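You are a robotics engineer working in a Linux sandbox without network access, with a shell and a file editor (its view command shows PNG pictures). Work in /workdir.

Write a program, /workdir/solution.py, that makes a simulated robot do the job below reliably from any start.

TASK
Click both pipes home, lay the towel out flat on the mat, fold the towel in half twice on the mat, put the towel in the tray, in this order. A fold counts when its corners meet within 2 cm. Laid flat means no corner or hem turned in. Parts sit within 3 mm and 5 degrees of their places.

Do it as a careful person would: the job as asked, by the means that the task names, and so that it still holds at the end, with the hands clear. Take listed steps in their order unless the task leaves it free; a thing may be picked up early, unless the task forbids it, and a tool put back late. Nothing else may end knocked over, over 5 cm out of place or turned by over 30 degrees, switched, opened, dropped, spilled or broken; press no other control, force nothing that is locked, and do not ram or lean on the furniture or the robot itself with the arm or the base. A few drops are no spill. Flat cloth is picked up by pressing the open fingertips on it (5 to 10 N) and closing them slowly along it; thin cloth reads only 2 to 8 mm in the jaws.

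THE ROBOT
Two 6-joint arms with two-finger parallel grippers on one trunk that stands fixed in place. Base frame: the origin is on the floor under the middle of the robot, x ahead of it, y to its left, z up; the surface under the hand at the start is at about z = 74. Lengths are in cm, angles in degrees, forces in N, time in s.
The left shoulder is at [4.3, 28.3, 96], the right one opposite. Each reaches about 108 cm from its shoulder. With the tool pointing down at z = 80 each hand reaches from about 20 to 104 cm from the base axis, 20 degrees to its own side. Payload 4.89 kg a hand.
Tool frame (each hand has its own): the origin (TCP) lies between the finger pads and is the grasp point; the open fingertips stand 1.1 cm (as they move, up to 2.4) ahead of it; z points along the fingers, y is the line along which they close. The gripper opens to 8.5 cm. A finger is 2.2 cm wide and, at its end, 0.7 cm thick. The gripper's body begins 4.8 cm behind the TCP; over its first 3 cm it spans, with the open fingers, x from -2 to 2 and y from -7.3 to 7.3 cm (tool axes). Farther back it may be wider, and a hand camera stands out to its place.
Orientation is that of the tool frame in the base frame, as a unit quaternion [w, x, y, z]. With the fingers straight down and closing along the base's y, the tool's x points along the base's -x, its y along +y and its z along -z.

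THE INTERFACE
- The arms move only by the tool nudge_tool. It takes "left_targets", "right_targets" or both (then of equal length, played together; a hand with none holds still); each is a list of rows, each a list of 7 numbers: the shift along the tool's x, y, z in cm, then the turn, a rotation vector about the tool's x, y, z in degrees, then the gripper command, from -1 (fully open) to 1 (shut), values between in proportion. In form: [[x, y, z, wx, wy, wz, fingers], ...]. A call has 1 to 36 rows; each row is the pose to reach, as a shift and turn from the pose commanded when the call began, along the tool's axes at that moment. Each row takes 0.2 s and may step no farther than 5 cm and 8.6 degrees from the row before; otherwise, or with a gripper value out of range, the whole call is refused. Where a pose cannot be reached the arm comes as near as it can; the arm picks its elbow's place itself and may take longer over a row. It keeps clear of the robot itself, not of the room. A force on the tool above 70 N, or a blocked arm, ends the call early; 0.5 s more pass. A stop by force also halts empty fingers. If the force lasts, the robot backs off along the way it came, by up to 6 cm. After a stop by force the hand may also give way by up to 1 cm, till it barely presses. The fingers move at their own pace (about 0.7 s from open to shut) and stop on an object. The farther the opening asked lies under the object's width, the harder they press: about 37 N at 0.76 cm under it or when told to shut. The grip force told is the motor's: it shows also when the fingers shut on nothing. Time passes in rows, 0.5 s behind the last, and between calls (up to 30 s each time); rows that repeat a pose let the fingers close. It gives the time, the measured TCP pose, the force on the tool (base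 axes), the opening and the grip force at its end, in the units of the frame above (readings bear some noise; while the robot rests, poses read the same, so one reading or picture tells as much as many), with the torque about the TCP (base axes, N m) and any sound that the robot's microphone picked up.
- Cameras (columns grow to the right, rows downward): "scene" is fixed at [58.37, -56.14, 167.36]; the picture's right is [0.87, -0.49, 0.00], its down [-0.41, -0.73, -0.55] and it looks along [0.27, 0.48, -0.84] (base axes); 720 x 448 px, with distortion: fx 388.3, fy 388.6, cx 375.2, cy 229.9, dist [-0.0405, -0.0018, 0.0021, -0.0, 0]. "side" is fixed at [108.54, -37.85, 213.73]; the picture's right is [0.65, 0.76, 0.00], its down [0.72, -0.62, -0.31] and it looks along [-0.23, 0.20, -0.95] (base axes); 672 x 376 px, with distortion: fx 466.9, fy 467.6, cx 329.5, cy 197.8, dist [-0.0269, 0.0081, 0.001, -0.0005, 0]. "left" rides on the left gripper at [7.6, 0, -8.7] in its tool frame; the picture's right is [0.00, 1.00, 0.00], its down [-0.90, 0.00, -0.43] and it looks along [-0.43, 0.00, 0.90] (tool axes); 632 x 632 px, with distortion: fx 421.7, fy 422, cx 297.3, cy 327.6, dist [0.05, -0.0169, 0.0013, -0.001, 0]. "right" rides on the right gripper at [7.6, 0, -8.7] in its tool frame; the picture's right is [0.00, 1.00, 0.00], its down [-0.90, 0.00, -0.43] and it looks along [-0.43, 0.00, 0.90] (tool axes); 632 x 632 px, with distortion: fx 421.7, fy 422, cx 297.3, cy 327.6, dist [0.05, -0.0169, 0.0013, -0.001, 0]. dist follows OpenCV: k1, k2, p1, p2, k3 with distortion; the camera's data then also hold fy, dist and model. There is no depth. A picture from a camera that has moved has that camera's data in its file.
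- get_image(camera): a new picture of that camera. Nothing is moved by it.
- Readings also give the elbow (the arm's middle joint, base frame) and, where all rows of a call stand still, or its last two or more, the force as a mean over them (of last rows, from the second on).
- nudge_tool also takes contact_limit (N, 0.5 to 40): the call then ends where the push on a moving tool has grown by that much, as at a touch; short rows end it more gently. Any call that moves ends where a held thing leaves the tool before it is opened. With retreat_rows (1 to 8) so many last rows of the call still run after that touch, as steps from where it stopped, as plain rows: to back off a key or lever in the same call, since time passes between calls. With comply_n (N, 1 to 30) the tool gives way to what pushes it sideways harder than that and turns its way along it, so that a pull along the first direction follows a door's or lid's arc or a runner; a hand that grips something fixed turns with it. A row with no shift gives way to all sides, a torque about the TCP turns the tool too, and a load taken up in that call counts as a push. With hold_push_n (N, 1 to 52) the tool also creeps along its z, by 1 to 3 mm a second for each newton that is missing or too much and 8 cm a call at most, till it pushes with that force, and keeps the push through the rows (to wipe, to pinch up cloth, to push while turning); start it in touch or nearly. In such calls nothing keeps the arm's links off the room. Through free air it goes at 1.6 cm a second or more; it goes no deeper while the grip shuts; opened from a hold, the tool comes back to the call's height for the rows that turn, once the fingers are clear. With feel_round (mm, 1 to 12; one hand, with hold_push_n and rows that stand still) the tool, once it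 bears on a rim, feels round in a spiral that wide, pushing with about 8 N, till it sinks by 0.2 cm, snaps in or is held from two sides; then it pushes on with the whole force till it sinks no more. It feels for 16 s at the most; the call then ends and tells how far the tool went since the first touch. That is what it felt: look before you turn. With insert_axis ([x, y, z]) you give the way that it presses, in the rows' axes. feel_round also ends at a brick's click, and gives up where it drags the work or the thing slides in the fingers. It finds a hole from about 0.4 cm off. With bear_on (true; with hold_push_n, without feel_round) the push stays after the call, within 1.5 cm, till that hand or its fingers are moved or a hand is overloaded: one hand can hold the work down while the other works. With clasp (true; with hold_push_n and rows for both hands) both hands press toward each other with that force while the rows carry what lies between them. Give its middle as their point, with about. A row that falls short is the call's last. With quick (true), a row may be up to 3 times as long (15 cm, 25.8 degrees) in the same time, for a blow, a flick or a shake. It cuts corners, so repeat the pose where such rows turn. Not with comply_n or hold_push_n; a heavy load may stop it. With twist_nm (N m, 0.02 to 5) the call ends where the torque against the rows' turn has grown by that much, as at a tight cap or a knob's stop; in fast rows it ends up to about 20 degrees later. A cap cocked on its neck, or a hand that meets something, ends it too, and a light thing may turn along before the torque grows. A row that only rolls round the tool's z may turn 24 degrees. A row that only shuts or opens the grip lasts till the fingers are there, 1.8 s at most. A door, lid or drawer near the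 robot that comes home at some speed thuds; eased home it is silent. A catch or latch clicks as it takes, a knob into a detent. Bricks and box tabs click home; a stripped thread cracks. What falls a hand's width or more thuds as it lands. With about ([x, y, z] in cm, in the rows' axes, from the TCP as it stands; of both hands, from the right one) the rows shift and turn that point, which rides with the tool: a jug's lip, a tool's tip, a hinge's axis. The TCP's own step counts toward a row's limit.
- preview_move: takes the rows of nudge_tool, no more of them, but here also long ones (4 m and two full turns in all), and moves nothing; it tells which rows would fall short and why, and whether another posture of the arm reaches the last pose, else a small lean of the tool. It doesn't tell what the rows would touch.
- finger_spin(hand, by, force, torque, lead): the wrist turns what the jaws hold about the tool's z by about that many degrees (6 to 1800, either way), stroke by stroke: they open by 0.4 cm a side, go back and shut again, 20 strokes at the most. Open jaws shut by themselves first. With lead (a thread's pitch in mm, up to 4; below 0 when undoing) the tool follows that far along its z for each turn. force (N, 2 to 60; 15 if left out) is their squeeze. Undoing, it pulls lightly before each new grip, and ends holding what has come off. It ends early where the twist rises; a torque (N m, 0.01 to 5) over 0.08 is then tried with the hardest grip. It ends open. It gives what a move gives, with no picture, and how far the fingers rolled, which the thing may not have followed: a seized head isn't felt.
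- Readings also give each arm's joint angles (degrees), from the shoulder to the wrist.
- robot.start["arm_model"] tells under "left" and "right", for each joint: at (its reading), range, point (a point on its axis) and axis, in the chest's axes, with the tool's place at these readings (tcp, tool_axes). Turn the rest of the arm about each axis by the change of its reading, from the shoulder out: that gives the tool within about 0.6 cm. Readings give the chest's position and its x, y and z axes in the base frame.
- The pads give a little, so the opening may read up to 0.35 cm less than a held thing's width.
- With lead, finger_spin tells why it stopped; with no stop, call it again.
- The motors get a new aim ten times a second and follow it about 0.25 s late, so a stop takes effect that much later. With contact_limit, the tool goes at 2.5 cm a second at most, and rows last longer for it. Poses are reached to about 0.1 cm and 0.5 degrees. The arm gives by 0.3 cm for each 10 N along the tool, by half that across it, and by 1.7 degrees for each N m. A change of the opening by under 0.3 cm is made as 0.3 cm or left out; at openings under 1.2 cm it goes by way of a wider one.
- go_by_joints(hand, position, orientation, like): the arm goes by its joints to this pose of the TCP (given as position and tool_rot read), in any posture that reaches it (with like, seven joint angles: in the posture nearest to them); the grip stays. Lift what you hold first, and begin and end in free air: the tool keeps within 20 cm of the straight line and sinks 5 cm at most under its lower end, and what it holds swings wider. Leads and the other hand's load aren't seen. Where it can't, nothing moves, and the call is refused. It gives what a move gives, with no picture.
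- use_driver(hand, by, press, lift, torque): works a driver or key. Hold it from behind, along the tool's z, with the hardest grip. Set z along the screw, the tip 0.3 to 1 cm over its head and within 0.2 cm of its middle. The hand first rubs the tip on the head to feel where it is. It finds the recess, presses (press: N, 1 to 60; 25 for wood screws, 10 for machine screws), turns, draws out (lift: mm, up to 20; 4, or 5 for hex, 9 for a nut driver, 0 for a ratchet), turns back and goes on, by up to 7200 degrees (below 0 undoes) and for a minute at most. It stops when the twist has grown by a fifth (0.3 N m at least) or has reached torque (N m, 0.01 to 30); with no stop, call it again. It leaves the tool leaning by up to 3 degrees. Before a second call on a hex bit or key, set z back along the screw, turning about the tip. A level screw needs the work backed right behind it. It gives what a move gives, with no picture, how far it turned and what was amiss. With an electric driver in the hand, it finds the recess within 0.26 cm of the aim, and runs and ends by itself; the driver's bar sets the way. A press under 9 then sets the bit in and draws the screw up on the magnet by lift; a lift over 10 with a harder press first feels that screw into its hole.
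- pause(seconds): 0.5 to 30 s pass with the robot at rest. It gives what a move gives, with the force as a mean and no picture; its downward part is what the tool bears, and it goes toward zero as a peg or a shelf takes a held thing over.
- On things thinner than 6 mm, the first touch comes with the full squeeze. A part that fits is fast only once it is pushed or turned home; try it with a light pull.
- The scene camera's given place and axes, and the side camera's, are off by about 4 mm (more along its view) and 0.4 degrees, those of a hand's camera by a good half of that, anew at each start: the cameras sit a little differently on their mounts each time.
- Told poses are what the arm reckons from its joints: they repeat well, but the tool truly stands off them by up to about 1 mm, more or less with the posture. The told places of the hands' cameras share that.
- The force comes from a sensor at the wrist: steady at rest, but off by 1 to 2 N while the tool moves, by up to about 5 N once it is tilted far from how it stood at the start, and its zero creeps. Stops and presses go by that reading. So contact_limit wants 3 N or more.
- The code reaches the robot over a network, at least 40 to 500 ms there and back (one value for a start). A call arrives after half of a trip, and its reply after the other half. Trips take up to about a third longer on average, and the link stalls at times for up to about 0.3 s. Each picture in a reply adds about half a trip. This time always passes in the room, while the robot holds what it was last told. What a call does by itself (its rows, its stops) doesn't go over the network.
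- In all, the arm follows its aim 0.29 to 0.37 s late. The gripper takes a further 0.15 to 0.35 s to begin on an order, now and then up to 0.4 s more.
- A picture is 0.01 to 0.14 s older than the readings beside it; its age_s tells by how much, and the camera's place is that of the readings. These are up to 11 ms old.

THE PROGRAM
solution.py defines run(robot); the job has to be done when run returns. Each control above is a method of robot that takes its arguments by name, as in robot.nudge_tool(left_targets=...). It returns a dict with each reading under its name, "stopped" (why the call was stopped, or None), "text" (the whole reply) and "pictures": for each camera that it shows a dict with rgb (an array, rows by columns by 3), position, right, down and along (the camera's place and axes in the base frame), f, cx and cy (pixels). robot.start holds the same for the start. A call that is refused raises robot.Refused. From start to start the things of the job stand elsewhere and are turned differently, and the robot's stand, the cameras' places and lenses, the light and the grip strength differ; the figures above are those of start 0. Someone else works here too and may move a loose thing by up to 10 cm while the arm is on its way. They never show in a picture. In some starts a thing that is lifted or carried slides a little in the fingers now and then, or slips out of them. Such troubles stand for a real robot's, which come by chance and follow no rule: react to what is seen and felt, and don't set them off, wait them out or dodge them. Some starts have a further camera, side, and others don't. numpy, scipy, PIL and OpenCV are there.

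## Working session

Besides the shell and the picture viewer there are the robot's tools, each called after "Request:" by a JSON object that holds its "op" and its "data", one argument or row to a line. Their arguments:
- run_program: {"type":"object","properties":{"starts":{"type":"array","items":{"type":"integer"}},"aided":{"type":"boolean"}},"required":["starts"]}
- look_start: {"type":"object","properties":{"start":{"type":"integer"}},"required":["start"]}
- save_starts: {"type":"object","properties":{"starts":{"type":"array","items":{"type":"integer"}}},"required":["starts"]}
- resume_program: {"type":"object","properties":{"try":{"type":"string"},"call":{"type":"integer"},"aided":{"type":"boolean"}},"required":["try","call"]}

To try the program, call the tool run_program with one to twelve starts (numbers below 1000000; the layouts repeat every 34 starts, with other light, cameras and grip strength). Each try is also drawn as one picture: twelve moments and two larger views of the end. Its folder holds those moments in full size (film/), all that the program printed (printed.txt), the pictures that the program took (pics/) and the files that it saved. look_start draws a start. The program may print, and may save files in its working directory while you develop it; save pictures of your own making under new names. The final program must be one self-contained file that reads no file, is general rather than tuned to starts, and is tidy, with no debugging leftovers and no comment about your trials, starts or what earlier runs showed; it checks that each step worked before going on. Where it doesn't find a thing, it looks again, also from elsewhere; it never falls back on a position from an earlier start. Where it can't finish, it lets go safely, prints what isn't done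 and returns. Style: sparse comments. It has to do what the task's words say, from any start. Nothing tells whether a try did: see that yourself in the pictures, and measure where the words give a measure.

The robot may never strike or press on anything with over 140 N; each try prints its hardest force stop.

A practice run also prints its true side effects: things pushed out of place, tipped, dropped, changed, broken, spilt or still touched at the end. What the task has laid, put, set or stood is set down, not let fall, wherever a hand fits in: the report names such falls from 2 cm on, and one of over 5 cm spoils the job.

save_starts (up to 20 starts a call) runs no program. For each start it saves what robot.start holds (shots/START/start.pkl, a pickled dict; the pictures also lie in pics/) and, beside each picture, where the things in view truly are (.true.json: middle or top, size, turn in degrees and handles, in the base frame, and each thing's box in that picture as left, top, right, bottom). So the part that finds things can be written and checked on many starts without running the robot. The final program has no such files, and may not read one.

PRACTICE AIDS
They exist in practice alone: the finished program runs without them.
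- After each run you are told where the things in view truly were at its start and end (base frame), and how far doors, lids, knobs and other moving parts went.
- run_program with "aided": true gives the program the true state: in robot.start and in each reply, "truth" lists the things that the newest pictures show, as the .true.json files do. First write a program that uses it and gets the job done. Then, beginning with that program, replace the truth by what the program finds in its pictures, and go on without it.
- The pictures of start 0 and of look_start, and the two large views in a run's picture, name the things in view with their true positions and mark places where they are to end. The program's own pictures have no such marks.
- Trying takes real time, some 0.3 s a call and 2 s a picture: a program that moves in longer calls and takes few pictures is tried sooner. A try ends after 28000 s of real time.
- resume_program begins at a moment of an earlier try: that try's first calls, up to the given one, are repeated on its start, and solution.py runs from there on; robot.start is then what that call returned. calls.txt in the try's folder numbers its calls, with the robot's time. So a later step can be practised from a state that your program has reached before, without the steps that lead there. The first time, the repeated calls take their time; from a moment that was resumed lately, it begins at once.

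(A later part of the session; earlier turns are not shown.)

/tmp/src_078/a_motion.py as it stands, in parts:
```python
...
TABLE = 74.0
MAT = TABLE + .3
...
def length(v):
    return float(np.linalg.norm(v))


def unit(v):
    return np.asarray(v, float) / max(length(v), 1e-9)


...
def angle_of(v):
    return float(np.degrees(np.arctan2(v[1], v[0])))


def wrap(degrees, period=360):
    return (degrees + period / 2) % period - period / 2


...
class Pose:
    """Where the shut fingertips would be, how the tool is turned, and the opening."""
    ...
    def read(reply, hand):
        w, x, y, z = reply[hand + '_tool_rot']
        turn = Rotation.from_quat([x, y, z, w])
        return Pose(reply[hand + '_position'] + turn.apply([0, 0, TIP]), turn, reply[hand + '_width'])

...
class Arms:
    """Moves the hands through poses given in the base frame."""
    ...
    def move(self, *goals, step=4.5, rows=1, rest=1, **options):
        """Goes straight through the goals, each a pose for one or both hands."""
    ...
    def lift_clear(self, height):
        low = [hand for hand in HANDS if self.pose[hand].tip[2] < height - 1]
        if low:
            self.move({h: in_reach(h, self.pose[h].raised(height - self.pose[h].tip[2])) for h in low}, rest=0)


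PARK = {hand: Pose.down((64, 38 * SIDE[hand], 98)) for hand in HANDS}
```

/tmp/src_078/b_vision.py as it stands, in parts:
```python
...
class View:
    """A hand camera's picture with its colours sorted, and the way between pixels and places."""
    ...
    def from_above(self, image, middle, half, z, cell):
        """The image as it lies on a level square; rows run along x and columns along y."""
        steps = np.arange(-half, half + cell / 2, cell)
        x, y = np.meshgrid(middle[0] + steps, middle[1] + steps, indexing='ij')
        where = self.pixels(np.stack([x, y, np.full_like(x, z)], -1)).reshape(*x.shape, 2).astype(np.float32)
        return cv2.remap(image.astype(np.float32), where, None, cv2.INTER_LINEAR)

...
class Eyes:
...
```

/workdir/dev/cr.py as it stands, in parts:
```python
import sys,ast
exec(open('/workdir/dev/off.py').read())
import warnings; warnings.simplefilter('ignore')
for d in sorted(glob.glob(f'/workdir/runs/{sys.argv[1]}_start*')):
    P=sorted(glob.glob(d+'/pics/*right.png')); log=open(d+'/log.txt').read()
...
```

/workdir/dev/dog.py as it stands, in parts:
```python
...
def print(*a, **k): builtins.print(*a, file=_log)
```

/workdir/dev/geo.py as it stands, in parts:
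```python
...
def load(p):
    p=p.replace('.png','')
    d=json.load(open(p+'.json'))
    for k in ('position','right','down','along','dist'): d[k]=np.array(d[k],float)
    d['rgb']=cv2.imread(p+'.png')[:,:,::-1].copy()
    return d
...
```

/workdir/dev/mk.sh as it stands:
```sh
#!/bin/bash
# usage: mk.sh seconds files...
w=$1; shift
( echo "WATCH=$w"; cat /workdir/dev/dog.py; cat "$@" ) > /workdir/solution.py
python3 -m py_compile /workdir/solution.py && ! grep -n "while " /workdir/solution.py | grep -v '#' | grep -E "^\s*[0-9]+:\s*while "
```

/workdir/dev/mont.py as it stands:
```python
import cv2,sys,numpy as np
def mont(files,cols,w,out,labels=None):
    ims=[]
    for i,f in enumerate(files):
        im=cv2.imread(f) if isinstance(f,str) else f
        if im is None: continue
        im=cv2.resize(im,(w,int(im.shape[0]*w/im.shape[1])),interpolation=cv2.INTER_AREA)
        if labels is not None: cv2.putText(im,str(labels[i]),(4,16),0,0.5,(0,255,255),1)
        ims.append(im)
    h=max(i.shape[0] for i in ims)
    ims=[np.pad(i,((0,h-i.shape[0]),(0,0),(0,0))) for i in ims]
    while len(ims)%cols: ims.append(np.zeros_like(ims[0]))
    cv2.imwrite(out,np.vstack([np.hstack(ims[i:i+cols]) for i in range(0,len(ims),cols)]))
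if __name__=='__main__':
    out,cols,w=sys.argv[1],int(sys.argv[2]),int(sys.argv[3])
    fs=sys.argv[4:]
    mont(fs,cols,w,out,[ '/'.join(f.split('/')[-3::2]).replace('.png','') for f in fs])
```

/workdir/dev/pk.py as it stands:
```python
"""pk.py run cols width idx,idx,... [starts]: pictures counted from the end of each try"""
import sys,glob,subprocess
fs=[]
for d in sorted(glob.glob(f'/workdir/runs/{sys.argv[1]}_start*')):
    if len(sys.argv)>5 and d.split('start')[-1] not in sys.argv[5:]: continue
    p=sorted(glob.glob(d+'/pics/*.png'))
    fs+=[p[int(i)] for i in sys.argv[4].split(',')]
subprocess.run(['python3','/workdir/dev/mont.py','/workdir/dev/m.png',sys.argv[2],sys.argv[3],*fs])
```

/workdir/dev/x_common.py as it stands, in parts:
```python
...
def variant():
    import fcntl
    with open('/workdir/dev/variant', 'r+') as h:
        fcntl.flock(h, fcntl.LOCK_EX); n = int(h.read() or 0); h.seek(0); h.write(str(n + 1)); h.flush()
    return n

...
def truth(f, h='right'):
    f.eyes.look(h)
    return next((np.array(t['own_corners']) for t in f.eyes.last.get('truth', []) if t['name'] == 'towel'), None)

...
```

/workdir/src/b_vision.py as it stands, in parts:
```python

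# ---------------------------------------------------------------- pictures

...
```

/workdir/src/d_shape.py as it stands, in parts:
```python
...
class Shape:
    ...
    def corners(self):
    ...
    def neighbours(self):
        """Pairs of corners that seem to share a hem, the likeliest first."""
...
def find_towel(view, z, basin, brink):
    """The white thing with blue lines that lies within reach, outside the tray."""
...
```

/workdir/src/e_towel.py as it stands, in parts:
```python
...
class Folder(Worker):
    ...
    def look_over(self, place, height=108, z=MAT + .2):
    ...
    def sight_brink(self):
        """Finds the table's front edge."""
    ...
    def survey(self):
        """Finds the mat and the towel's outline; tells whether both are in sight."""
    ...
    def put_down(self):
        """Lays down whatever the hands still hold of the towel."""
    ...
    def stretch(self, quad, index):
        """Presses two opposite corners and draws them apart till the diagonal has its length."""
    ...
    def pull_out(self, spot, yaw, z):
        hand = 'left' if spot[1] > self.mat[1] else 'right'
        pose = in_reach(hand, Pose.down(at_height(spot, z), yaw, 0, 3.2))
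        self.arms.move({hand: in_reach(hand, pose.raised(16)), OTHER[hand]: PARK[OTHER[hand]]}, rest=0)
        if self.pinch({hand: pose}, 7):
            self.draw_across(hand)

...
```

Request:
{"op": "run_program", "data": {
  "starts": [119,124,125,126,127,128,129,130,131,132],
  "aided": true
}}

```text
start 119: the program ran to its end; ended at 95 s after 48 calls; force stops 0; side effects: none; picture: runs/087_start119/film.png
truly, at the start (base frame, cm): overflow pipe middle [96.2, -29.9, 76.6], turned 172.0 degrees; overflow pipe middle [95.2, -36.9, 76.6], turned 172.0 degrees; towel middle [77.6, 34.7, 75.7], its own corners [[74.4, 43.0, 74.1], [81.9, 38.4, 74.1], [79.9, 20.9, 74.5], [66.4, 36.3, 74.2]], 32% lying open; mat top [79.0, 1.7, 74.3], turned -90.0 degrees; wet tray top [73.1, -32.8, 74.4], turned -90.0 degrees; tray middle [76.0, -32.8, 75.4], turned -90.0 degrees; pipe holder middle [95.7, -33.4, 74.8], turned -98.0 degrees
truly, at the end (base frame, cm): overflow pipe middle [96.2, -29.9, 76.6], turned 172.0 degrees; overflow pipe middle [95.2, -36.9, 76.6], turned 172.0 degrees; towel middle [79.3, 1.6, 74.4], its own corners [[94.2, 16.5, 74.7], [93.7, -11.8, 74.4], [64.4, -12.9, 74.4], [64.8, 15.3, 74.5]], 97% lying open; mat top [79.0, 1.7, 74.3], turned -90.0 degrees; wet tray top [73.1, -32.8, 74.4], turned -90.0 degrees

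start 124: the program ran to its end; ended at 89 s after 48 calls; force stops 0; side effects: none; picture: runs/087_start124/film.png
truly, at the start (base frame, cm): overflow pipe middle [95.6, -23.0, 76.6], turned 169.0 degrees; overflow pipe middle [94.3, -29.9, 76.6], turned 169.0 degrees; towel middle [77.6, 34.7, 75.7], its own corners [[74.4, 43.0, 74.1], [81.9, 38.4, 74.1], [79.9, 20.9, 74.5], [66.4, 36.3, 74.2]], 32% lying open; mat top [79.0, 1.7, 74.3], turned -90.0 degrees; wet tray top [73.1, -32.8, 74.4], turned -90.0 degrees; tray middle [76.0, -32.8, 75.4], turned -90.0 degrees; pipe holder middle [95.0, -26.5, 74.8], turned -101.0 degrees
truly, at the end (base frame, cm): overflow pipe middle [95.6, -23.0, 76.6], turned 169.0 degrees; overflow pipe middle [94.3, -29.9, 76.6], turned 169.0 degrees; towel middle [79.5, 1.8, 74.4], its own corners [[94.4, 16.6, 74.7], [93.6, -12.2, 74.7], [64.6, -12.3, 74.5], [65.1, 15.9, 74.4]], 98% lying open; mat top [79.0, 1.7, 74.3], turned -90.0 degrees; wet tray top [73.1, -32.8, 74.4], turned -90.0 degrees

start 125: the program ran to its end; ended at 91 s after 47 calls; force stops 0; side effects: none; picture: runs/087_start125/film.png
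truly, at the start (base frame, cm): overflow pipe middle [96.9, -27.3, 76.6], turned 174.0 degrees; overflow pipe middle [96.2, -34.2, 76.6], turned 174.0 degrees; towel middle [77.6, 34.7, 75.7], its own corners [[74.4, 43.0, 74.1], [81.9, 38.4, 74.1], [79.9, 20.9, 74.5], [66.4, 36.3, 74.2]], 32% lying open; mat top [79.0, 1.7, 74.3], turned -90.0 degrees; wet tray top [73.1, -32.8, 74.4], turned -90.0 degrees
truly, at the end (base frame, cm): overflow pipe middle [96.9, -27.3, 76.6], turned 174.0 degrees; overflow pipe middle [96.2, -34.2, 76.6], turned 174.0 degrees; towel middle [79.2, 1.2, 74.4], its own corners [[93.9, 16.2, 74.7], [93.8, -12.3, 74.5], [64.5, -13.5, 74.4], [64.7, 15.5, 74.4]], 99% lying open; mat top [79.0, 1.7, 74.3], turned -90.0 degrees; wet tray top [73.1, -32.8, 74.4], turned -90.0 degrees

start 126: the program ran to its end; ended at 100 s after 48 calls; force stops 0; side effects: none; picture: runs/087_start126/film.png
truly, at the start (base frame, cm): overflow pipe middle [96.4, -26.4, 76.6], turned -170.0 degrees; overflow pipe middle [97.6, -33.3, 76.6], turned -170.0 degrees; towel middle [77.6, 34.7, 75.7], its own corners [[74.4, 43.0, 74.1], [81.9, 38.4, 74.1], [79.9, 20.9, 74.5], [66.4, 36.3, 74.2]], 32% lying open; mat top [79.0, 1.7, 74.3], turned -90.0 degrees; wet tray top [73.1, -32.8, 74.4], turned -90.0 degrees; tray middle [76.0, -32.8, 75.4], turned -90.0 degrees; pipe holder middle [97.0, -29.8, 74.8], turned -80.0 degrees
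truly, at the end (base frame, cm): overflow pipe middle [96.4, -26.4, 76.6], turned -170.0 degrees; overflow pipe middle [97.6, -33.3, 76.6], turned -170.0 degrees; towel middle [79.5, 2.9, 74.4], its own corners [[93.8, 18.3, 74.7], [94.4, -10.0, 74.4], [65.1, -12.6, 74.4], [66.0, 16.1, 74.4]], 96% lying open; mat top [79.0, 1.7, 74.3], turned -90.0 degrees; wet tray top [73.1, -32.8, 74.4], turned -90.0 degrees

start 127: the program ran to its end; ended at 96 s after 47 calls; force stops 0; side effects: none; picture: runs/087_start127/film.png
truly, at the start (base frame, cm): overflow pipe middle [95.9, -26.1, 76.6], turned 174.0 degrees; overflow pipe middle [95.2, -33.0, 76.6], turned 174.0 degrees; towel middle [77.6, 34.7, 75.7], its own corners [[74.4, 43.0, 74.1], [81.9, 38.4, 74.1], [79.9, 20.9, 74.5], [66.4, 36.3, 74.2]], 32% lying open; mat top [79.0, 1.7, 74.3], turned -90.0 degrees; wet tray top [73.1, -32.8, 74.4], turned -90.0 degrees
truly, at the end (base frame, cm): overflow pipe middle [95.9, -26.1, 76.6], turned 174.0 degrees; overflow pipe middle [95.2, -33.0, 76.6], turned 174.0 degrees; towel middle [79.5, 2.9, 74.4], its own corners [[93.7, 18.4, 74.8], [94.5, -9.9, 74.4], [65.3, -12.8, 74.4], [65.0, 16.6, 74.4]], 98% lying open; mat top [79.0, 1.7, 74.3], turned -90.0 degrees; wet tray top [73.1, -32.8, 74.4], turned -90.0 degrees

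start 128: the program ran to its end; ended at 94 s after 47 calls; force stops 0; side effects: none; picture: runs/087_start128/film.png
truly, at the start (base frame, cm): overflow pipe middle [96.4, -25.8, 76.6], turned 173.0 degrees; overflow pipe middle [95.6, -32.8, 76.6], turned 173.0 degrees; towel middle [77.6, 34.7, 75.7], its own corners [[74.4, 43.0, 74.1], [81.9, 38.4, 74.1], [79.9, 20.9, 74.5], [66.4, 36.4, 74.2]], 32% lying open; mat top [79.0, 1.7, 74.3], turned -90.0 degrees; wet tray top [73.2, -32.8, 74.4], turned -90.0 degrees; tray middle [76.0, -32.8, 75.4], turned -90.0 degrees
truly, at the end (base frame, cm): overflow pipe middle [96.4, -25.8, 76.6], turned 173.0 degrees; overflow pipe middle [95.6, -32.8, 76.6], turned 173.0 degrees; towel middle [79.4, 1.6, 74.4], its own corners [[94.0, 16.7, 74.7], [93.9, -11.5, 74.7], [64.7, -13.1, 74.4], [64.7, 15.8, 74.4]], 96% lying open; mat top [79.0, 1.7, 74.3], turned -90.0 degrees; wet tray top [73.2, -32.8, 74.4], turned -90.0 degrees

start 129: the program ran to its end; ended at 96 s after 48 calls; force stops 0; side effects: none; picture: runs/087_start129/film.png
truly, at the start (base frame, cm): overflow pipe middle [95.1, -23.8, 76.6], turned -180.0 degrees; overflow pipe middle [95.2, -30.8, 76.6], turned -180.0 degrees; towel middle [77.6, 34.7, 75.7], its own corners [[74.4, 43.0, 74.1], [81.9, 38.4, 74.1], [79.9, 20.9, 74.5], [66.4, 36.3, 74.2]], 32% lying open; mat top [79.0, 1.7, 74.3], turned -90.0 degrees; wet tray top [73.1, -32.8, 74.4], turned -90.0 degrees; tray middle [76.0, -32.8, 75.4], turned -90.0 degrees; pipe holder middle [95.2, -27.3, 74.8], turned -90.0 degrees
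truly, at the end (base frame, cm): overflow pipe middle [95.1, -23.8, 76.6], turned -180.0 degrees; overflow pipe middle [95.2, -30.8, 76.6], turned -180.0 degrees; towel middle [79.6, 1.9, 74.4], its own corners [[94.5, 16.9, 74.7], [94.0, -11.7, 74.4], [64.8, -12.8, 74.4], [65.3, 15.9, 74.4]], 99% lying open; mat top [79.0, 1.7, 74.3], turned -90.0 degrees; wet tray top [73.1, -32.8, 74.4], turned -90.0 degrees

start 130: the program ran to its end; ended at 93 s after 47 calls; force stops 0; side effects: none; picture: runs/087_start130/film.png
truly, at the start (base frame, cm): overflow pipe middle [94.9, -30.5, 76.6], turned -177.0 degrees; overflow pipe middle [95.3, -37.5, 76.6], turned -177.0 degrees; towel middle [77.6, 34.7, 75.7], its own corners [[74.4, 43.0, 74.1], [81.9, 38.4, 74.1], [79.9, 20.9, 74.5], [66.4, 36.4, 74.2]], 32% lying open; mat top [79.0, 1.7, 74.3], turned -90.0 degrees; wet tray top [73.2, -32.8, 74.4], turned -90.0 degrees; tray middle [76.0, -32.8, 75.4], turned -90.0 degrees
truly, at the end (base frame, cm): overflow pipe middle [94.9, -30.5, 76.6], turned -177.0 degrees; overflow pipe middle [95.3, -37.5, 76.6], turned -177.0 degrees; towel middle [79.1, 1.8, 74.4], its own corners [[93.3, 17.4, 74.7], [94.0, -10.9, 74.4], [64.8, -13.3, 74.6], [65.0, 15.3, 74.4]], 97% lying open; mat top [79.0, 1.7, 74.3], turned -90.0 degrees; wet tray top [73.2, -32.8, 74.4], turned -90.0 degrees

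start 131: the program ran to its end; ended at 82 s after 47 calls; force stops 0; side effects: none; picture: runs/087_start131/film.png
truly, at the start (base frame, cm): overflow pipe middle [94.7, -25.7, 76.6], turned -178.0 degrees; overflow pipe middle [94.9, -32.7, 76.6], turned -178.0 degrees; towel middle [77.6, 34.7, 75.7], its own corners [[74.4, 43.0, 74.1], [81.9, 38.4, 74.1], [79.9, 20.9, 74.5], [66.4, 36.3, 74.2]], 32% lying open; mat top [79.0, 1.7, 74.3], turned -90.0 degrees; wet tray top [73.1, -32.8, 74.4], turned -90.0 degrees; tray middle [76.0, -32.8, 75.4], turned -90.0 degrees; pipe holder middle [94.8, -29.2, 74.8], turned -88.0 degrees
truly, at the end (base frame, cm): overflow pipe middle [94.7, -25.7, 76.6], turned -178.0 degrees; overflow pipe middle [94.9, -32.7, 76.6], turned -178.0 degrees; towel middle [78.7, 2.4, 74.4], its own corners [[92.8, 18.1, 74.8], [93.7, -10.5, 74.4], [64.7, -12.6, 74.4], [64.5, 15.6, 74.4]], 97% lying open; mat top [79.0, 1.7, 74.3], turned -90.0 degrees; wet tray top [73.1, -32.8, 74.4], turned -90.0 degrees

start 132: the program ran to its end; ended at 107 s after 47 calls; force stops 0; side effects: none; picture: runs/087_start132/film.png
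truly, at the start (base frame, cm): overflow pipe middle [97.6, -29.1, 76.6], turned 172.0 degrees; overflow pipe middle [96.7, -36.0, 76.6], turned 172.0 degrees; towel middle [77.6, 34.7, 75.7], its own corners [[74.4, 43.0, 74.1], [81.9, 38.4, 74.1], [79.9, 20.9, 74.5], [66.4, 36.3, 74.2]], 32% lying open; mat top [79.0, 1.7, 74.3], turned -90.0 degrees; wet tray top [73.1, -32.8, 74.4], turned -90.0 degrees
truly, at the end (base frame, cm): overflow pipe middle [97.6, -29.1, 76.6], turned 172.0 degrees; overflow pipe middle [96.7, -36.0, 76.6], turned 172.0 degrees; towel middle [79.6, 2.1, 74.4], its own corners [[94.2, 17.3, 74.8], [94.2, -11.2, 74.4], [65.0, -13.1, 74.5], [65.2, 15.9, 74.4]], 97% lying open; mat top [79.0, 1.7, 74.3], turned -90.0 degrees; wet tray top [73.1, -32.8, 74.4], turned -90.0 degrees
```

```bash
cd /workdir; for d in runs/087_*; do echo -n "${d##*start} "; grep -E "^# H|^span|NOT ARR|^measure" $d/log.txt | sed 's/measure.*sides/sides/' | tr '\n' ' ' | cut -c1-200; echo; done; python3 dev/pk.py 087 5 320 -1
```

```text
119 span 22.9 # H 0 [  2.1   3.8 -27.7] [  0.7   0.7 -28.4] sides [29.5 28.3 28.8 28.9] diag 40.0 41.6 strays [0.7 0.7] area 830 

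124 span 23.4 # H 2 [  2.    3.8 -26.8] [  1.7   0.8 -28.1] sides [29.1 28.2 28.7 29. ] diag 40.1 41.2 strays [0.6 0.3] area 822 

125 span 22.9 # H 2 [  2.3   2.7 -28. ] [  1.1   0.2 -27.8] sides [29.6 28.5 28.7 29.1] diag 40.4 41.5 strays [0.5 0.6] area 839 

126 span 22.5 # H 1 [  1.8   3.6 -27.9] [ -0.1  -0.1 -28. ] sides [29.5 28.4 28.6 28.9] diag 40.0 41.6 strays [1.6 0.4] area 824 

127 span 22.9 # H 0 [  2.3   3.5 -27.9] [  2.8   0.7 -28.1] sides [29.4 28.6 28.1 28.7] diag 39.7 41.5 strays [0.8 0.2] area 820 

128 span 23.4 # H 2 [  3.7   5.4 -25.1] [  1.5   3.  -27.9] sides [29.4 28.5 28.5 28.7] diag 40.0 41.4 strays [0.5 0.6] area 829 

129 span 23.5 # H 1 [  4.4   2.1 -28.1] [  1.    0.6 -27.9] sides [29.3 28.5 28.5 29.3] diag 40.2 41.6 strays [0.7 0.2] area 833 

130 span 22.8 # H 0 [  1.9   3.1 -28.3] [ -0.7  -0.1 -28.1] sides [29.9 28.7 28.9 29.4] diag 40.5 42.2 strays [1.3 0.4] area 850 

131 span 22.0 # H 1 [  1.7   3.2 -28.4] [  1.4  -0.2 -27.8] sides [29.2 27.9 28.6 28.9] diag 39.9 41.2 strays [1.3 0.5] area 815 

132 span 23.5 # H 2 [  2.1   2.5 -28.5] [  1.    0.6 -28.4] sides [29.6 28.4 28.4 29.3] diag 40.2 41.5 strays [0.8 0.4] area 833 
```

View /workdir/dev/m.png

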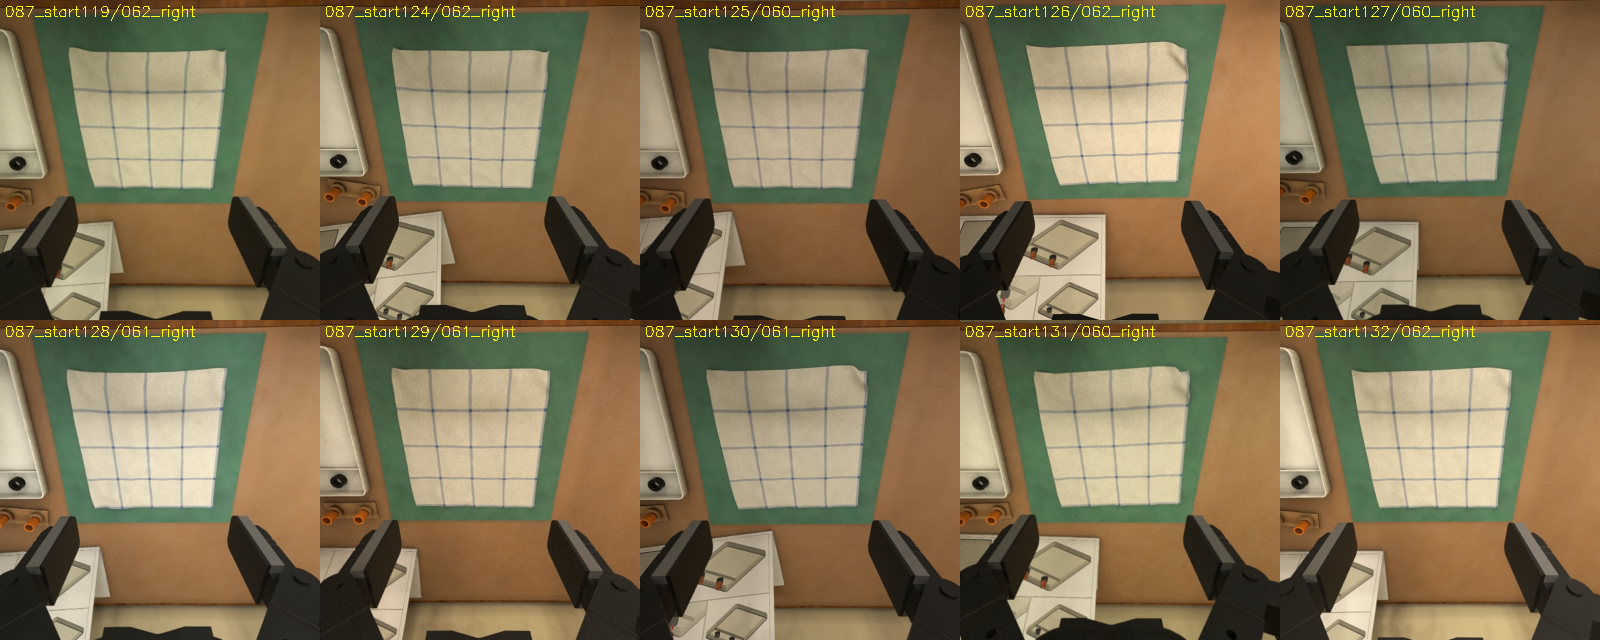

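```bash
cd /workdir; ls -d runs/* | wc -l; grep -H "NOT ARRIVED" runs/0[4-8]*/log.txt | grep -v "None {" | sed 's#runs/##; s#/log.txt:##' | cut -c1-190 | awk '{print}' | tail -70; cat runs/085_start112/calls.txt | head -5
```

```text
228
045_start114   NOT ARRIVED 214.8 stopped in row 13 (left hand): the held thing left the tool; the commanded pose is now the measured one {'left': [-2.9, 0.0, 0.2], 'right': [-2.9, -0.0, 0.2]
045_start114   NOT ARRIVED 216.1 stopped in row 4 (left hand): the held thing left the tool; the commanded pose is now the measured one {'left': [0.3, -0.0, -1.5], 'right': [0.3, 0.0, -1.5]}
046_start114   NOT ARRIVED 214.9 stopped in row 5 (left hand): the held thing left the tool; the commanded pose is now the measured one {'left': [1.5, 0.2, -0.0], 'right': [1.5, 0.1, -0.1]}
047_start114   NOT ARRIVED 213.9 stopped in row 11 (left hand): the held thing left the tool; the commanded pose is now the measured one {'left': [-2.7, 0.1, 0.1], 'right': [-2.6, -0.0, 0.1]
055_start128   NOT ARRIVED 227.8 stopped in row 5 (left hand): the held thing left the tool; the commanded pose is now the measured one {'left': [-0.5, 0.0, -0.9], 'right': [-0.5, -0.1, -1.0
055_start128   NOT ARRIVED 275.0 stopped in row 3 (right hand): the force on the tool passed its limit at 70 N (the readings are from after the stop); the commanded pose is now the measured 
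055_start128   NOT ARRIVED 291.3 stopped in row 2 (left hand): the force on the tool passed its limit at 72 N (the readings are from after the stop) (hand on the other arm); the commanded po
056_start139   NOT ARRIVED 32.0 stopped in row 6 (right hand): the held thing left the tool; the commanded pose is now the measured one {'right': [0.0, 0.0, -0.0]}
056_start140   NOT ARRIVED 209.6 stopped in row 5 (right hand): the held thing left the tool; the commanded pose is now the measured one {'left': [-0.5, -0.0, -1.0], 'right': [-0.4, -0.1, -1
056_start143   NOT ARRIVED 64.2 stopped in row 3 (right hand): it sank and bears again, or is held from two sides; the commanded pose is now the measured one {'right': [-0.0, 0.0, -1.2]}
056_start145   NOT ARRIVED 240.1 stopped in row 5 (right hand): the held thing left the tool; the commanded pose is now the measured one {'left': [-0.3, -0.0, -1.1], 'right': [-0.6, -0.1, -1
056_start145   NOT ARRIVED 266.1 stopped in row 4 (right hand): the held thing left the tool; the commanded pose is now the measured one {'left': [-0.5, -0.0, -1.1], 'right': [-0.5, -0.0, -1
058_start128   NOT ARRIVED 205.7 stopped in row 6 (left hand): the held thing left the tool; the commanded pose is now the measured one {'right': [1.9, -0.1, 0.4], 'left': [1.9, 0.0, 0.3]}
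058_start128   NOT ARRIVED 212.3 stopped in row 8 (left hand): the held thing left the tool; the commanded pose is now the measured one {'right': [2.1, 0.1, 1.8], 'left': [2.2, 0.0, 1.8]}
061_start128   NOT ARRIVED 197.6 stopped in row 10 (right hand): the held thing left the tool; the commanded pose is now the measured one {'right': [-0.0, 1.1, 0.5]}
066_start129   NOT ARRIVED 145.4 stopped in row 8 (right hand): the held thing left the tool; the commanded pose is now the measured one {'right': [0.1, 0.4, 0.5]}
066_start135   NOT ARRIVED 170.0 stopped in row 1 (right hand): the held thing left the tool; the commanded pose is now the measured one {'right': [-0.0, 0.0, 0.1]}
066_start135   NOT ARRIVED 197.7 stopped in row 9 (right hand): the held thing left the tool; the commanded pose is now the measured one {'right': [0.1, 1.0, -0.0]}
068_start112   NOT ARRIVED 187.1 stopped in row 5 (left hand): the held thing left the tool; the commanded pose is now the measured one {'left': [-0.3, 0.0, -1.3], 'right': [-0.5, -0.0, -1.4
071_start131   NOT ARRIVED 20.5 stopped in row 6 (right hand): the held thing left the tool; the commanded pose is now the measured one {'right': [-0.0, 0.1, 0.0]}
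1 1.1 s nudge_tool
2 2.4 s nudge_tool
3 4.2 s nudge_tool
4 4.5 s get_image
5 7.7 s nudge_tool
```

```bash
cd /workdir; for r in 056_start139 071_start131; do echo == $r; grep -v -E "blob|PUSHROWS" runs/$r/log.txt | sed -n '1,/lay out 0/p' | cut -c1-250 | head -32; done; grep -H "^lifted" runs/0[5-8]*/log.txt | sed 's/.* w//' | sort | uniq -c
```

```text
== 056_start139
survey [[86.81, -37.96], [86.77, -27.69]] [[97.17, -27.18], [96.04, -34.03]] []
mount [ 0.11  0.06 -0.03  0.1  -0.07 -0.05]
 pipe [ 97.17 -27.18] [ 97.28 -27.03]
gripped t 30.1 | r [97.37, -27.02, 76.79] F[-0.3, -0.3, -0.4] w2.16  
   NOT ARRIVED 32.0 stopped in row 6 (right hand): the held thing left the tool; the commanded pose is now the measured one {'right': [0.0, 0.0, -0.0]}
lifted t 32.0 | r [97.38, -27.01, 82.31] F[-0.7, -0.6, 0.0] w0.0  stopped in row 6 (right hand): the held thing left the tool; the commanded pose is now the measured one
survey [[86.77, -27.77], [86.76, -37.7]] [[97.23, -27.03], [96.01, -33.96]] []
 pipe [ 97.23 -27.03] [ 97.36 -26.95]
gripped t 45.7 | r [97.43, -26.96, 76.82] F[-0.9, 0.3, -0.3] w2.16  
lifted t 47.7 | r [97.41, -26.97, 82.3] F[-0.6, -0.6, -0.4] w2.16  
 socket [ 86.77 -27.77] [ 86.89 -27.74]
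over t 51.8 | r [86.94, -27.73, 78.91] F[-0.7, 0.1, 0.5] w2.16  
touch t 54.5 | r [86.95, -27.72, 76.79] F[-0.8, -0.6, 1.5] w2.16  stopped in row 7 (right hand): the force on the tool changed by as much as was asked; the commanded pose now lies on the row's line, as far along as the tool got
   HEARD 56.4 snap
pushed t 56.4 | r [86.94, -27.72, 76.66] F[-4.8, -1.2, 15.4] w2.16 snap 
survey [[86.81, -37.71]] [[96.06, -33.98]] [[86.93, -27.79]]
 pipe [ 96.06 -33.98] [ 96.08 -33.94]
gripped t 71.7 | r [96.14, -33.93, 76.68] F[-0.7, -0.2, 0.3] w2.16  
lifted t 73.8 | r [96.16, -33.91, 82.18] F[-0.9, -0.5, -0.5] w2.16  
 socket [ 86.81 -37.71] [ 86.89 -37.71]
over t 77.7 | r [86.96, -37.76, 78.75] F[-1.0, -0.2, 0.1] w2.16  
touch t 80.4 | r [86.96, -37.72, 76.66] F[-0.7, -0.1, 1.0] w2.16  stopped in row 7 (right hand): the force on the tool changed by as much as was asked; the commanded pose now lies on the row's line, as far along as the tool got
   HEARD 82.3 snap
pushed t 82.3 | r [86.96, -37.74, 76.55] F[-5.7, -0.7, 15.4] w2.16 snap 
survey [] [] [[86.96, -27.8], [86.96, -37.78]]
measure [[65.6, 45.1], [68.1, 23.9], [77.7, 20.3], [86.0, 41.6]] sides [21.4 10.3 22.8 20.7] diag 27.7 25.1 strays [8.4 1.8] area 272
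   pair [79.5 20.7] [80.3 44.5] hem 29 wind 278 doubt 3 23 rank 8
   pair [79.5 20.7] [74.1 42.6] hem 36 wind 337 doubt 3 9 rank -2
   pair [80.3 44.5] [66.1 36.1] hem 19 wind 155 doubt 23 1 rank 5
   pair [74.1 42.6] [79.5 20.7] hem 36 wind 264 doubt 9 3 rank 2
   pair [74.1 42.6] [66.1 36.1] hem 12 wind 70 doubt 9 1 rank 16
   pair [66.1 36.1] [79.5 20.7] hem 24 wind 133 doubt 1 3 rank 33
== 071_start131
      TRUTH 3.0 overflow pipe ([94.7, -25.7, 76.6], 0, -178.0) ; overflow pipe ([94.9, -32.7, 76.6], 0, -178.0) ; towel ([[74.4, 43.0, 74.1], [81.9, 38.4, 74.1], [79.9, 20.9, 74.5], [66.4, 36.3, 74.2]], 'top', 79.9, 'D', [8.8, 17.6, 20.5, 10.4, 22.8,
survey [[86.73, -27.68], [86.66, -37.5]] [[94.57, -32.47], [94.34, -25.6]] []
mount [ 0.    0.18  0.01 -0.05 -0.11 -0.05]
 pipe [ 94.34 -25.6 ] [ 94.73 -25.7 ]
gripped t 18.7 | r [94.77, -25.64, 76.74] F[-0.7, 0.1, 0.6] w2.18  
   NOT ARRIVED 20.5 stopped in row 6 (right hand): the held thing left the tool; the commanded pose is now the measured one {'right': [-0.0, 0.1, 0.0]}
lifted t 20.5 | r [94.75, -25.62, 82.26] F[0.1, 0.3, -0.2] w0.0  stopped in row 6 (right hand): the held thing left the tool; the commanded pose is now the measured one
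      TRUTH 25.9 overflow pipe ([94.7, -25.5, 76.6], 0, -171.0)
survey [[86.94, -27.8], [86.9, -37.65]] [[94.83, -32.58], [94.59, -25.54]] []
 pipe [ 94.59 -25.54] [ 94.74 -25.58]
gripped t 33.5 | r [94.77, -25.57, 76.72] F[-0.4, -0.1, 0.2] w2.15  
lifted t 35.5 | r [94.8, -25.55, 82.23] F[0.2, 0.0, -1.0] w2.15  
      TRUTH 37.1 overflow pipe ([89.9, -27.8, 82.1], 0, -171.0)
 socket [ 86.94 -27.8 ] [ 87.09 -27.87]
      TRUTH 39.2 overflow pipe ([87.0, -27.9, 78.5], 0, -170.0)
over t 39.2 | r [87.12, -27.87, 78.81] F[-0.5, -0.5, -0.6] w2.15  
touch t 41.5 | r [87.12, -27.87, 76.82] F[-0.7, -0.2, 1.3] w2.15  stopped in row 7 (right hand): the force on the tool changed by as much as was asked; the commanded pose now lies on the row's line, as far along as the tool got
   HEARD 43.3 snap
pushed t 43.3 | r [87.11, -27.86, 76.7] F[-4.4, -0.3, 13.3] w2.15 snap 
      TRUTH 50.5 overflow pipe ([87.0, -27.8, 76.4], 0, -170.0) ; wet tray ([73.2, -32.8, 74.4], None, -90.0)
survey [[86.93, -37.61]] [[94.82, -32.56]] [[87.14, -27.77]]
 pipe [ 94.82 -32.56] [ 95.   -32.69]
gripped t 58.4 | r [94.97, -32.7, 76.71] F[-0.4, -0.2, 0.1] w2.18  
lifted t 60.4 | r [94.94, -32.7, 82.17] F[-0.4, 0.2, -0.6] w2.18  
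      TRUTH 62.0 overflow pipe ([89.8, -37.6, 82.1], 0, -178.0)
 socket [ 86.93 -37.61] [ 87.07 -37.87]
      TRUTH 64.1 overflow pipe ([87.0, -37.8, 78.7], 0, -178.0)
over t 64.1 | r [87.02, -37.87, 78.8] F[-0.3, -0.1, 0.0] w2.18  
touch t 66.5 | r [87.04, -37.86, 76.67] F[-0.6, 0.0, 1.3] w2.18  stopped in row 7 (right hand): the force on the tool changed by as much as was asked; the commanded pose now lies on the row's line, as far along as the tool got
   HEARD 68.3 snap
pushed t 68.3 | r [87.05, -37.86, 76.55] F[-4.5, -0.3, 15.4] w2.18 snap 
      TRUTH 76.5 overflow pipe ([87.0, -37.8, 76.4], 0, -178.0)
      2 0.0  stopped in row 6 (right hand): the held thing left the tool; the commanded pose is now the measured one
      3 0.15  
      1 0.16  
      5 0.17  
      1 0.19  
      7 0.2  
      2 0.23  
      6 0.24  
      1 0.27  
      3 0.28  
      1 0.31  
      1 0.36  
      1 0.48  
      1 1.12  
      7 2.15  
     18 2.16  
     11 2.17  
      6 2.18  
      8 2.19  
     20 2.2  
     13 2.21  
```

```bash
cd /workdir; cat dev/off.py; cat > dev/x7.py <<'E'
import pickle
def run(robot):
    v = variant()
    arms = Arms(robot); eyes = Eyes(robot, arms); f = Folder(arms, eyes); f.basin = (np.array([73.1, -32.8]), 0.)
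    arms.lift_clear(100); arms.move(PARK); f.survey(); f.look_over(f.mat); f.sight_brink(); f.survey()
    rng = np.random.default_rng(v)
    data = []
    for i in range(7):
        s = f.shape
        if i == 0:
            at = s.points[rng.integers(len(s.points))]; way = unit(s.middle - at); kind = 'edge'
        else:
            last = arms_last
            cs = [c for c in s.corners() if c.doubt < 14 and length(c.at - last) > 12 and 60 < c.at[0] < 97]
            if cs:
                c = max(cs, key=lambda c: length(c.at - last)) if v % 2 else min(cs, key=lambda c: length(c.at - last))
                at, way, kind = c.at, unit(c.edge['left'] + c.edge['right']), 'corner'
            else:
                k = int(np.argmax(np.linalg.norm(s.points - last, axis=1))); at = s.points[k]
                way = unit(s.stretch(k, -4, 4).mean(0) - at); kind = 'tip'
        f.pull_out(at + 3 * way, wrap(angle_of(way), 180), TABLE + .3); f.put_down()
        arms_last = min(arms.pose.values(), key=lambda p: p.tip[2]).tip[:2]
        if not f.survey(): print('# lost'); break
        C = next((np.array(t['own_corners']) for t in eyes.last.get('truth', []) if t['name'] == 'towel'), None)
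        print('# D', i, kind, at.round(1), 'area', round(f.shape.area), C.tolist())
        f.shape.neighbours()
        w = f.shape.view
        data.append(dict(C=C, kind=kind, pic=eyes.last['pictures'], hand=(w.hand.tip, w.hand.turn.as_quat(), w.hand.gap), colour=dict(eyes.colour), brink=f.brink, last=arms_last))
        pickle.dump(data, open('data.pkl', 'wb'))
E
dev/mk.sh 1500 src/[a-y]_*.py dev/hook.py dev/x_common.py dev/x7.py
```

```text
import sys,json,glob,re; sys.path.insert(0,'/workdir/dev')
import geo
for f in sorted(glob.glob('/workdir/src/[a-y]_*.py')): exec(open(f).read())
np.set_printoptions(precision=2,suppress=True,linewidth=200)
CAM=np.array([[0,-.9026,-.4305],[1,0,0],[0,-.4305,.9026]])
def view(path,colour=None,gap=8.5,mount=np.zeros(6)):
    p=geo.load(path)
    A=np.array([p['right'],p['down'],p['along']]).T
    R=Rotation.from_matrix(A@CAM.T); tcp=p['position']-R.apply([7.6,0,-8.7])
    colour=colour or mat_colour(p['rgb'])
    if colour is None: return None
    v=View(p,Pose(tcp+R.apply([0,0,TIP]),R,gap),colour,mount); v.rgb=p['rgb']; v.colour=colour
    return v
def paint(v):
    im=np.zeros_like(v.rgb)
    for n,c in dict(mat=(0,120,0),white=(230,230,230),blue=(255,80,0),table=(40,80,130),orange=(0,140,255)).items(): im[v.shows[n]]=c
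    d=v.black(); im[d]=im[d]//4+np.array([60,0,60],np.uint8)
    im[v.hidden]=im[v.hidden]//2+np.array([0,0,90],np.uint8)
    return im
```

Request:
{"op": "run_program", "data": {
  "starts": [112,113,114,115,116,117,118,120],
  "aided": true
}}

```text
start 112: the program ran to its end; ended at 278 s after 115 calls; force stops 0; side effects: none; picture: runs/088_start112/film.png
truly, at the start (base frame, cm): overflow pipe middle [95.1, -25.3, 76.6], turned -178.0 degrees; overflow pipe middle [95.3, -32.3, 76.6], turned -178.0 degrees; towel middle [77.6, 34.7, 75.7], its own corners [[74.4, 43.0, 74.1], [81.9, 38.4, 74.1], [79.9, 20.9, 74.5], [66.4, 36.3, 74.2]], 32% lying open; mat top [79.0, 1.7, 74.3], turned -90.0 degrees; wet tray top [73.1, -32.8, 74.4], turned -90.0 degrees; tray middle [76.0, -32.8, 75.4], turned -90.0 degrees; pipe holder middle [95.2, -28.8, 74.8], turned -88.0 degrees
truly, at the end (base frame, cm): overflow pipe middle [95.1, -25.3, 76.6], turned -178.0 degrees; overflow pipe middle [95.3, -32.3, 76.6], turned -178.0 degrees; towel middle [80.7, 23.1, 75.5], its own corners [[83.7, 16.0, 75.2], [80.5, 15.8, 74.4], [83.6, 10.8, 74.4], [84.1, 20.6, 74.6]], 22% lying open; mat top [79.0, 1.7, 74.3], turned -90.0 degrees; wet tray top [73.1, -32.8, 74.4], turned -90.0 degrees; tray middle [76.0, -32.8, 75.4], turned -90.0 degrees; pipe holder middle [95.2, -28.8, 74.8], turned -88.0 degrees

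start 113: the program ran to its end; ended at 222 s after 118 calls; force stops 0; side effects: none; picture: runs/088_start113/film.png
truly, at the start (base frame, cm): overflow pipe middle [95.5, -29.3, 76.6], turned -178.0 degrees; overflow pipe middle [95.7, -36.3, 76.6], turned -178.0 degrees; towel middle [77.6, 34.7, 75.7], its own corners [[74.4, 43.0, 74.1], [81.9, 38.4, 74.1], [79.9, 20.9, 74.5], [66.4, 36.3, 74.2]], 32% lying open; mat top [79.0, 1.7, 74.3], turned -90.0 degrees; wet tray top [73.1, -32.8, 74.4], turned -90.0 degrees; tray middle [76.0, -32.8, 75.4], turned -90.0 degrees; pipe holder middle [95.6, -32.8, 74.8], turned -88.0 degrees
truly, at the end (base frame, cm): overflow pipe middle [95.5, -29.3, 76.6], turned -178.0 degrees; overflow pipe middle [95.7, -36.3, 76.6], turned -178.0 degrees; towel middle [81.3, 18.1, 75.3], its own corners [[80.1, 8.8, 74.4], [82.5, 1.6, 74.6], [79.1, 12.8, 74.4], [78.7, 19.5, 74.4]], 37% lying open; mat top [79.0, 1.7, 74.3], turned -90.0 degrees; wet tray top [73.1, -32.8, 74.4], turned -90.0 degrees; tray middle [76.0, -32.8, 75.4], turned -90.0 degrees; pipe holder middle [95.6, -32.8, 74.8], turned -88.0 degrees

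start 114: the program ran to its end; ended at 233 s after 118 calls; force stops 0; side effects: none; picture: runs/088_start114/film.png
truly, at the start (base frame, cm): overflow pipe middle [97.0, -29.5, 76.6], turned 169.0 degrees; overflow pipe middle [95.6, -36.4, 76.6], turned 169.0 degrees; towel middle [77.6, 34.7, 75.7], its own corners [[74.4, 43.0, 74.1], [81.9, 38.4, 74.1], [79.9, 20.9, 74.5], [66.4, 36.4, 74.2]], 32% lying open; mat top [79.0, 1.7, 74.3], turned -90.0 degrees; wet tray top [73.2, -32.8, 74.4], turned -90.0 degrees; tray middle [76.0, -32.8, 75.4], turned -90.0 degrees
truly, at the end (base frame, cm): overflow pipe middle [97.0, -29.5, 76.6], turned 169.0 degrees; overflow pipe middle [95.6, -36.4, 76.6], turned 169.0 degrees; towel middle [73.9, 11.9, 75.1], its own corners [[78.0, 29.8, 78.1], [79.1, 3.8, 76.5], [74.9, -5.8, 74.4], [67.0, 5.3, 74.4]], 42% lying open; mat top [79.0, 1.7, 74.3], turned -90.0 degrees; wet tray top [73.2, -32.8, 74.4], turned -90.0 degrees

start 115: the program ran to its end; ended at 265 s after 123 calls; force stops 0; side effects: none; picture: runs/088_start115/film.png
truly, at the start (base frame, cm): overflow pipe middle [95.4, -29.6, 76.6], turned 176.0 degrees; overflow pipe middle [94.9, -36.5, 76.6], turned 176.0 degrees; towel middle [77.6, 34.7, 75.7], its own corners [[74.4, 43.0, 74.1], [81.9, 38.4, 74.1], [79.9, 20.9, 74.5], [66.4, 36.4, 74.2]], 32% lying open; mat top [79.0, 1.7, 74.3], turned -90.0 degrees; wet tray top [73.2, -32.8, 74.4], turned -90.0 degrees; tray middle [76.0, -32.8, 75.4], turned -90.0 degrees
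truly, at the end (base frame, cm): overflow pipe middle [95.4, -29.6, 76.6], turned 176.0 degrees; overflow pipe middle [94.9, -36.5, 76.6], turned 176.0 degrees; towel middle [81.2, 14.3, 75.5], its own corners [[78.9, 31.4, 76.1], [78.5, 11.1, 74.5], [82.1, -3.0, 74.4], [74.0, 8.8, 74.4]], 35% lying open; mat top [79.0, 1.7, 74.3], turned -90.0 degrees; wet tray top [73.2, -32.8, 74.4], turned -90.0 degrees; tray middle [76.0, -32.8, 75.4], turned -90.0 degrees; pipe holder middle [95.2, -33.1, 74.8], turned -94.0 degrees

start 116: the program ran to its end; ended at 256 s after 111 calls; force stops 0; side effects: none; picture: runs/088_start116/film.png
truly, at the start (base frame, cm): overflow pipe middle [96.2, -23.7, 76.6], turned 178.0 degrees; overflow pipe middle [96.0, -30.7, 76.6], turned 178.0 degrees; towel middle [77.6, 34.7, 75.7], its own corners [[74.4, 43.0, 74.1], [81.9, 38.4, 74.1], [79.9, 20.9, 74.5], [66.4, 36.3, 74.2]], 32% lying open; mat top [79.0, 1.7, 74.3], turned -90.0 degrees; wet tray top [73.1, -32.8, 74.4], turned -90.0 degrees
truly, at the end (base frame, cm): overflow pipe middle [96.2, -23.7, 76.6], turned 178.0 degrees; overflow pipe middle [96.0, -30.7, 76.6], turned 178.0 degrees; towel middle [80.5, 11.8, 76.1], its own corners [[75.4, 29.9, 77.4], [78.9, 14.1, 74.4], [85.5, -6.7, 74.7], [79.3, 9.9, 74.4]], 28% lying open; mat top [79.0, 1.7, 74.3], turned -90.0 degrees; wet tray top [73.1, -32.8, 74.4], turned -90.0 degrees

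start 117: the program ran to its end; ended at 264 s after 117 calls; force stops 0; side effects: none; picture: runs/088_start117/film.png
truly, at the start (base frame, cm): overflow pipe middle [97.0, -29.0, 76.6], turned 174.0 degrees; overflow pipe middle [96.2, -36.0, 76.6], turned 174.0 degrees; towel middle [77.6, 34.7, 75.7], its own corners [[74.4, 43.0, 74.1], [81.9, 38.4, 74.1], [79.9, 20.9, 74.5], [66.4, 36.4, 74.2]], 32% lying open; mat top [79.0, 1.7, 74.3], turned -90.0 degrees; wet tray top [73.2, -32.8, 74.4], turned -90.0 degrees; tray middle [76.0, -32.8, 75.4], turned -90.0 degrees
truly, at the end (base frame, cm): overflow pipe middle [97.0, -29.0, 76.6], turned 174.0 degrees; overflow pipe middle [96.2, -36.0, 76.6], turned 174.0 degrees; towel middle [75.9, 12.3, 75.7], its own corners [[73.1, -5.7, 76.3], [80.7, 9.2, 76.0], [76.9, 32.2, 74.1], [77.5, 6.7, 74.8]], 36% lying open; mat top [79.0, 1.7, 74.3], turned -90.0 degrees; wet tray top [73.2, -32.8, 74.4], turned -90.0 degrees

start 118: the program ran to its end; ended at 262 s after 121 calls; force stops 0; side effects: none; picture: runs/088_start118/film.png
truly, at the start (base frame, cm): overflow pipe middle [96.6, -27.7, 76.6], turned 171.0 degrees; overflow pipe middle [95.5, -34.6, 76.6], turned 171.0 degrees; towel middle [77.6, 34.7, 75.7], its own corners [[74.4, 43.0, 74.1], [81.9, 38.4, 74.1], [79.9, 20.9, 74.5], [66.4, 36.3, 74.2]], 32% lying open; mat top [79.0, 1.7, 74.3], turned -90.0 degrees; wet tray top [73.1, -32.8, 74.4], turned -90.0 degrees
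truly, at the end (base frame, cm): overflow pipe middle [96.6, -27.7, 76.6], turned 171.0 degrees; overflow pipe middle [95.5, -34.6, 76.6], turned 171.0 degrees; towel middle [79.7, 14.9, 75.3], its own corners [[67.8, 25.3, 74.3], [87.0, 13.3, 77.2], [76.5, -1.5, 74.4], [79.5, 3.3, 74.5]], 42% lying open; mat top [79.0, 1.7, 74.3], turned -90.0 degrees; wet tray top [73.1, -32.8, 74.4], turned -90.0 degrees

start 120: the program ran to its end; ended at 243 s after 113 calls; force stops 0; side effects: none; picture: runs/088_start120/film.png
truly, at the start (base frame, cm): overflow pipe middle [97.2, -28.2, 76.6], turned 176.0 degrees; overflow pipe middle [96.7, -35.2, 76.6], turned 176.0 degrees; towel middle [77.6, 34.7, 75.7], its own corners [[74.4, 43.0, 74.1], [81.9, 38.4, 74.1], [79.9, 20.9, 74.5], [66.4, 36.3, 74.2]], 32% lying open; mat top [79.0, 1.7, 74.3], turned -90.0 degrees; wet tray top [73.1, -32.8, 74.4], turned -90.0 degrees
truly, at the end (base frame, cm): overflow pipe middle [97.2, -28.2, 76.6], turned 176.0 degrees; overflow pipe middle [96.7, -35.2, 76.6], turned 176.0 degrees; towel middle [78.7, -6.6, 76.0], its own corners [[73.5, -2.4, 74.4], [72.4, -5.9, 75.2], [71.2, -2.2, 74.4], [76.2, 0.9, 74.9]], 22% lying open; mat top [79.0, 1.7, 74.3], turned -90.0 degrees; wet tray top [73.1, -32.8, 74.4], turned -90.0 degrees
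```

```bash
cd /workdir; cat > dev/d1.py <<'E'
import pickle
exec(open('/workdir/dev/off.py').read())
import builtins
_p=builtins.print
def print(*a,**k): pass
tiles=[]
for d in sorted(glob.glob(f'/workdir/runs/{sys.argv[1]}_start*')):
    D=pickle.load(open(d+'/data.pkl','rb'))
    for i in range(7):
        if i>=len(D): tiles.append(np.zeros((200,240,3),np.uint8)); continue
        r=D[i]; (h,p),=r['pic'].items()
        v=View(p,Pose(r['hand'][0],Rotation.from_quat(r['hand'][1]),r['hand'][2]),r['colour'][h],np.zeros(6))
        s=find_towel(v,MAT+.2,(np.array([73.1,-32.8]),0.),r['brink'])
        mid=s.middle; im=v.from_above(p['rgb'],mid,24,MAT+.2,.2).astype(np.uint8)[::-1,::-1].copy()
        px=lambda q:(int(120-(q[1]-mid[1])/.2),int(120-(q[0]-mid[0])/.2))
        for k,c in enumerate(r['C']): cv2.circle(im,px(c),3,(255,0,0) if k%2 else (0,0,255),-1)
        for c in s.corners(): cv2.circle(im,px(c.at),7,(255,255,0),1)
        im=im[20:220].copy(); cv2.putText(im,f"{d[-3:]}.{i} {r['kind']}",(2,12),0,.45,(255,255,0),1)
        tiles.append(im)
m=np.vstack([np.hstack(tiles[i:i+7]) for i in range(0,len(tiles),7)])
cv2.imwrite('/workdir/dev/m.png',m[...,::-1])
E
python3 dev/d1.py 088; grep -h "NOT ARR" runs/088*/log.txt | cut -c1-150; for d in runs/088*; do grep -h "^pinched" $d/log.txt | sed 's/.* w//' | tr '\n' ' '; echo; done
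```

```text
   NOT ARRIVED 81.8 stopped in row 1 (right hand): the held thing left the tool; the commanded pose is now the measured one {'right': [1.3, 15.5, 28.7
   NOT ARRIVED 236.1 stopped in row 13 (left hand): the held thing left the tool; the commanded pose is now the measured one {'left': [0.2, -37.8, 39.
0.19   0.19   0.26   0.0   0.26   0.19   0.32   
0.24   0.0   0.24   0.0   0.27   0.0   0.24   
0.0   0.08   0.24   0.0   0.32   0.2   0.24   
0.2   0.2   0.35   0.0   0.43   0.2   0.23   
0.23   0.13   0.0   0.21   0.23   0.23   0.27   
0.19   0.16   0.19   0.32   0.19   0.29   0.24   
0.21   0.17   0.24   0.28   0.24   0.32   0.21   
0.19   0.19   0.0   0.24   0.19   0.19   0.11   
```

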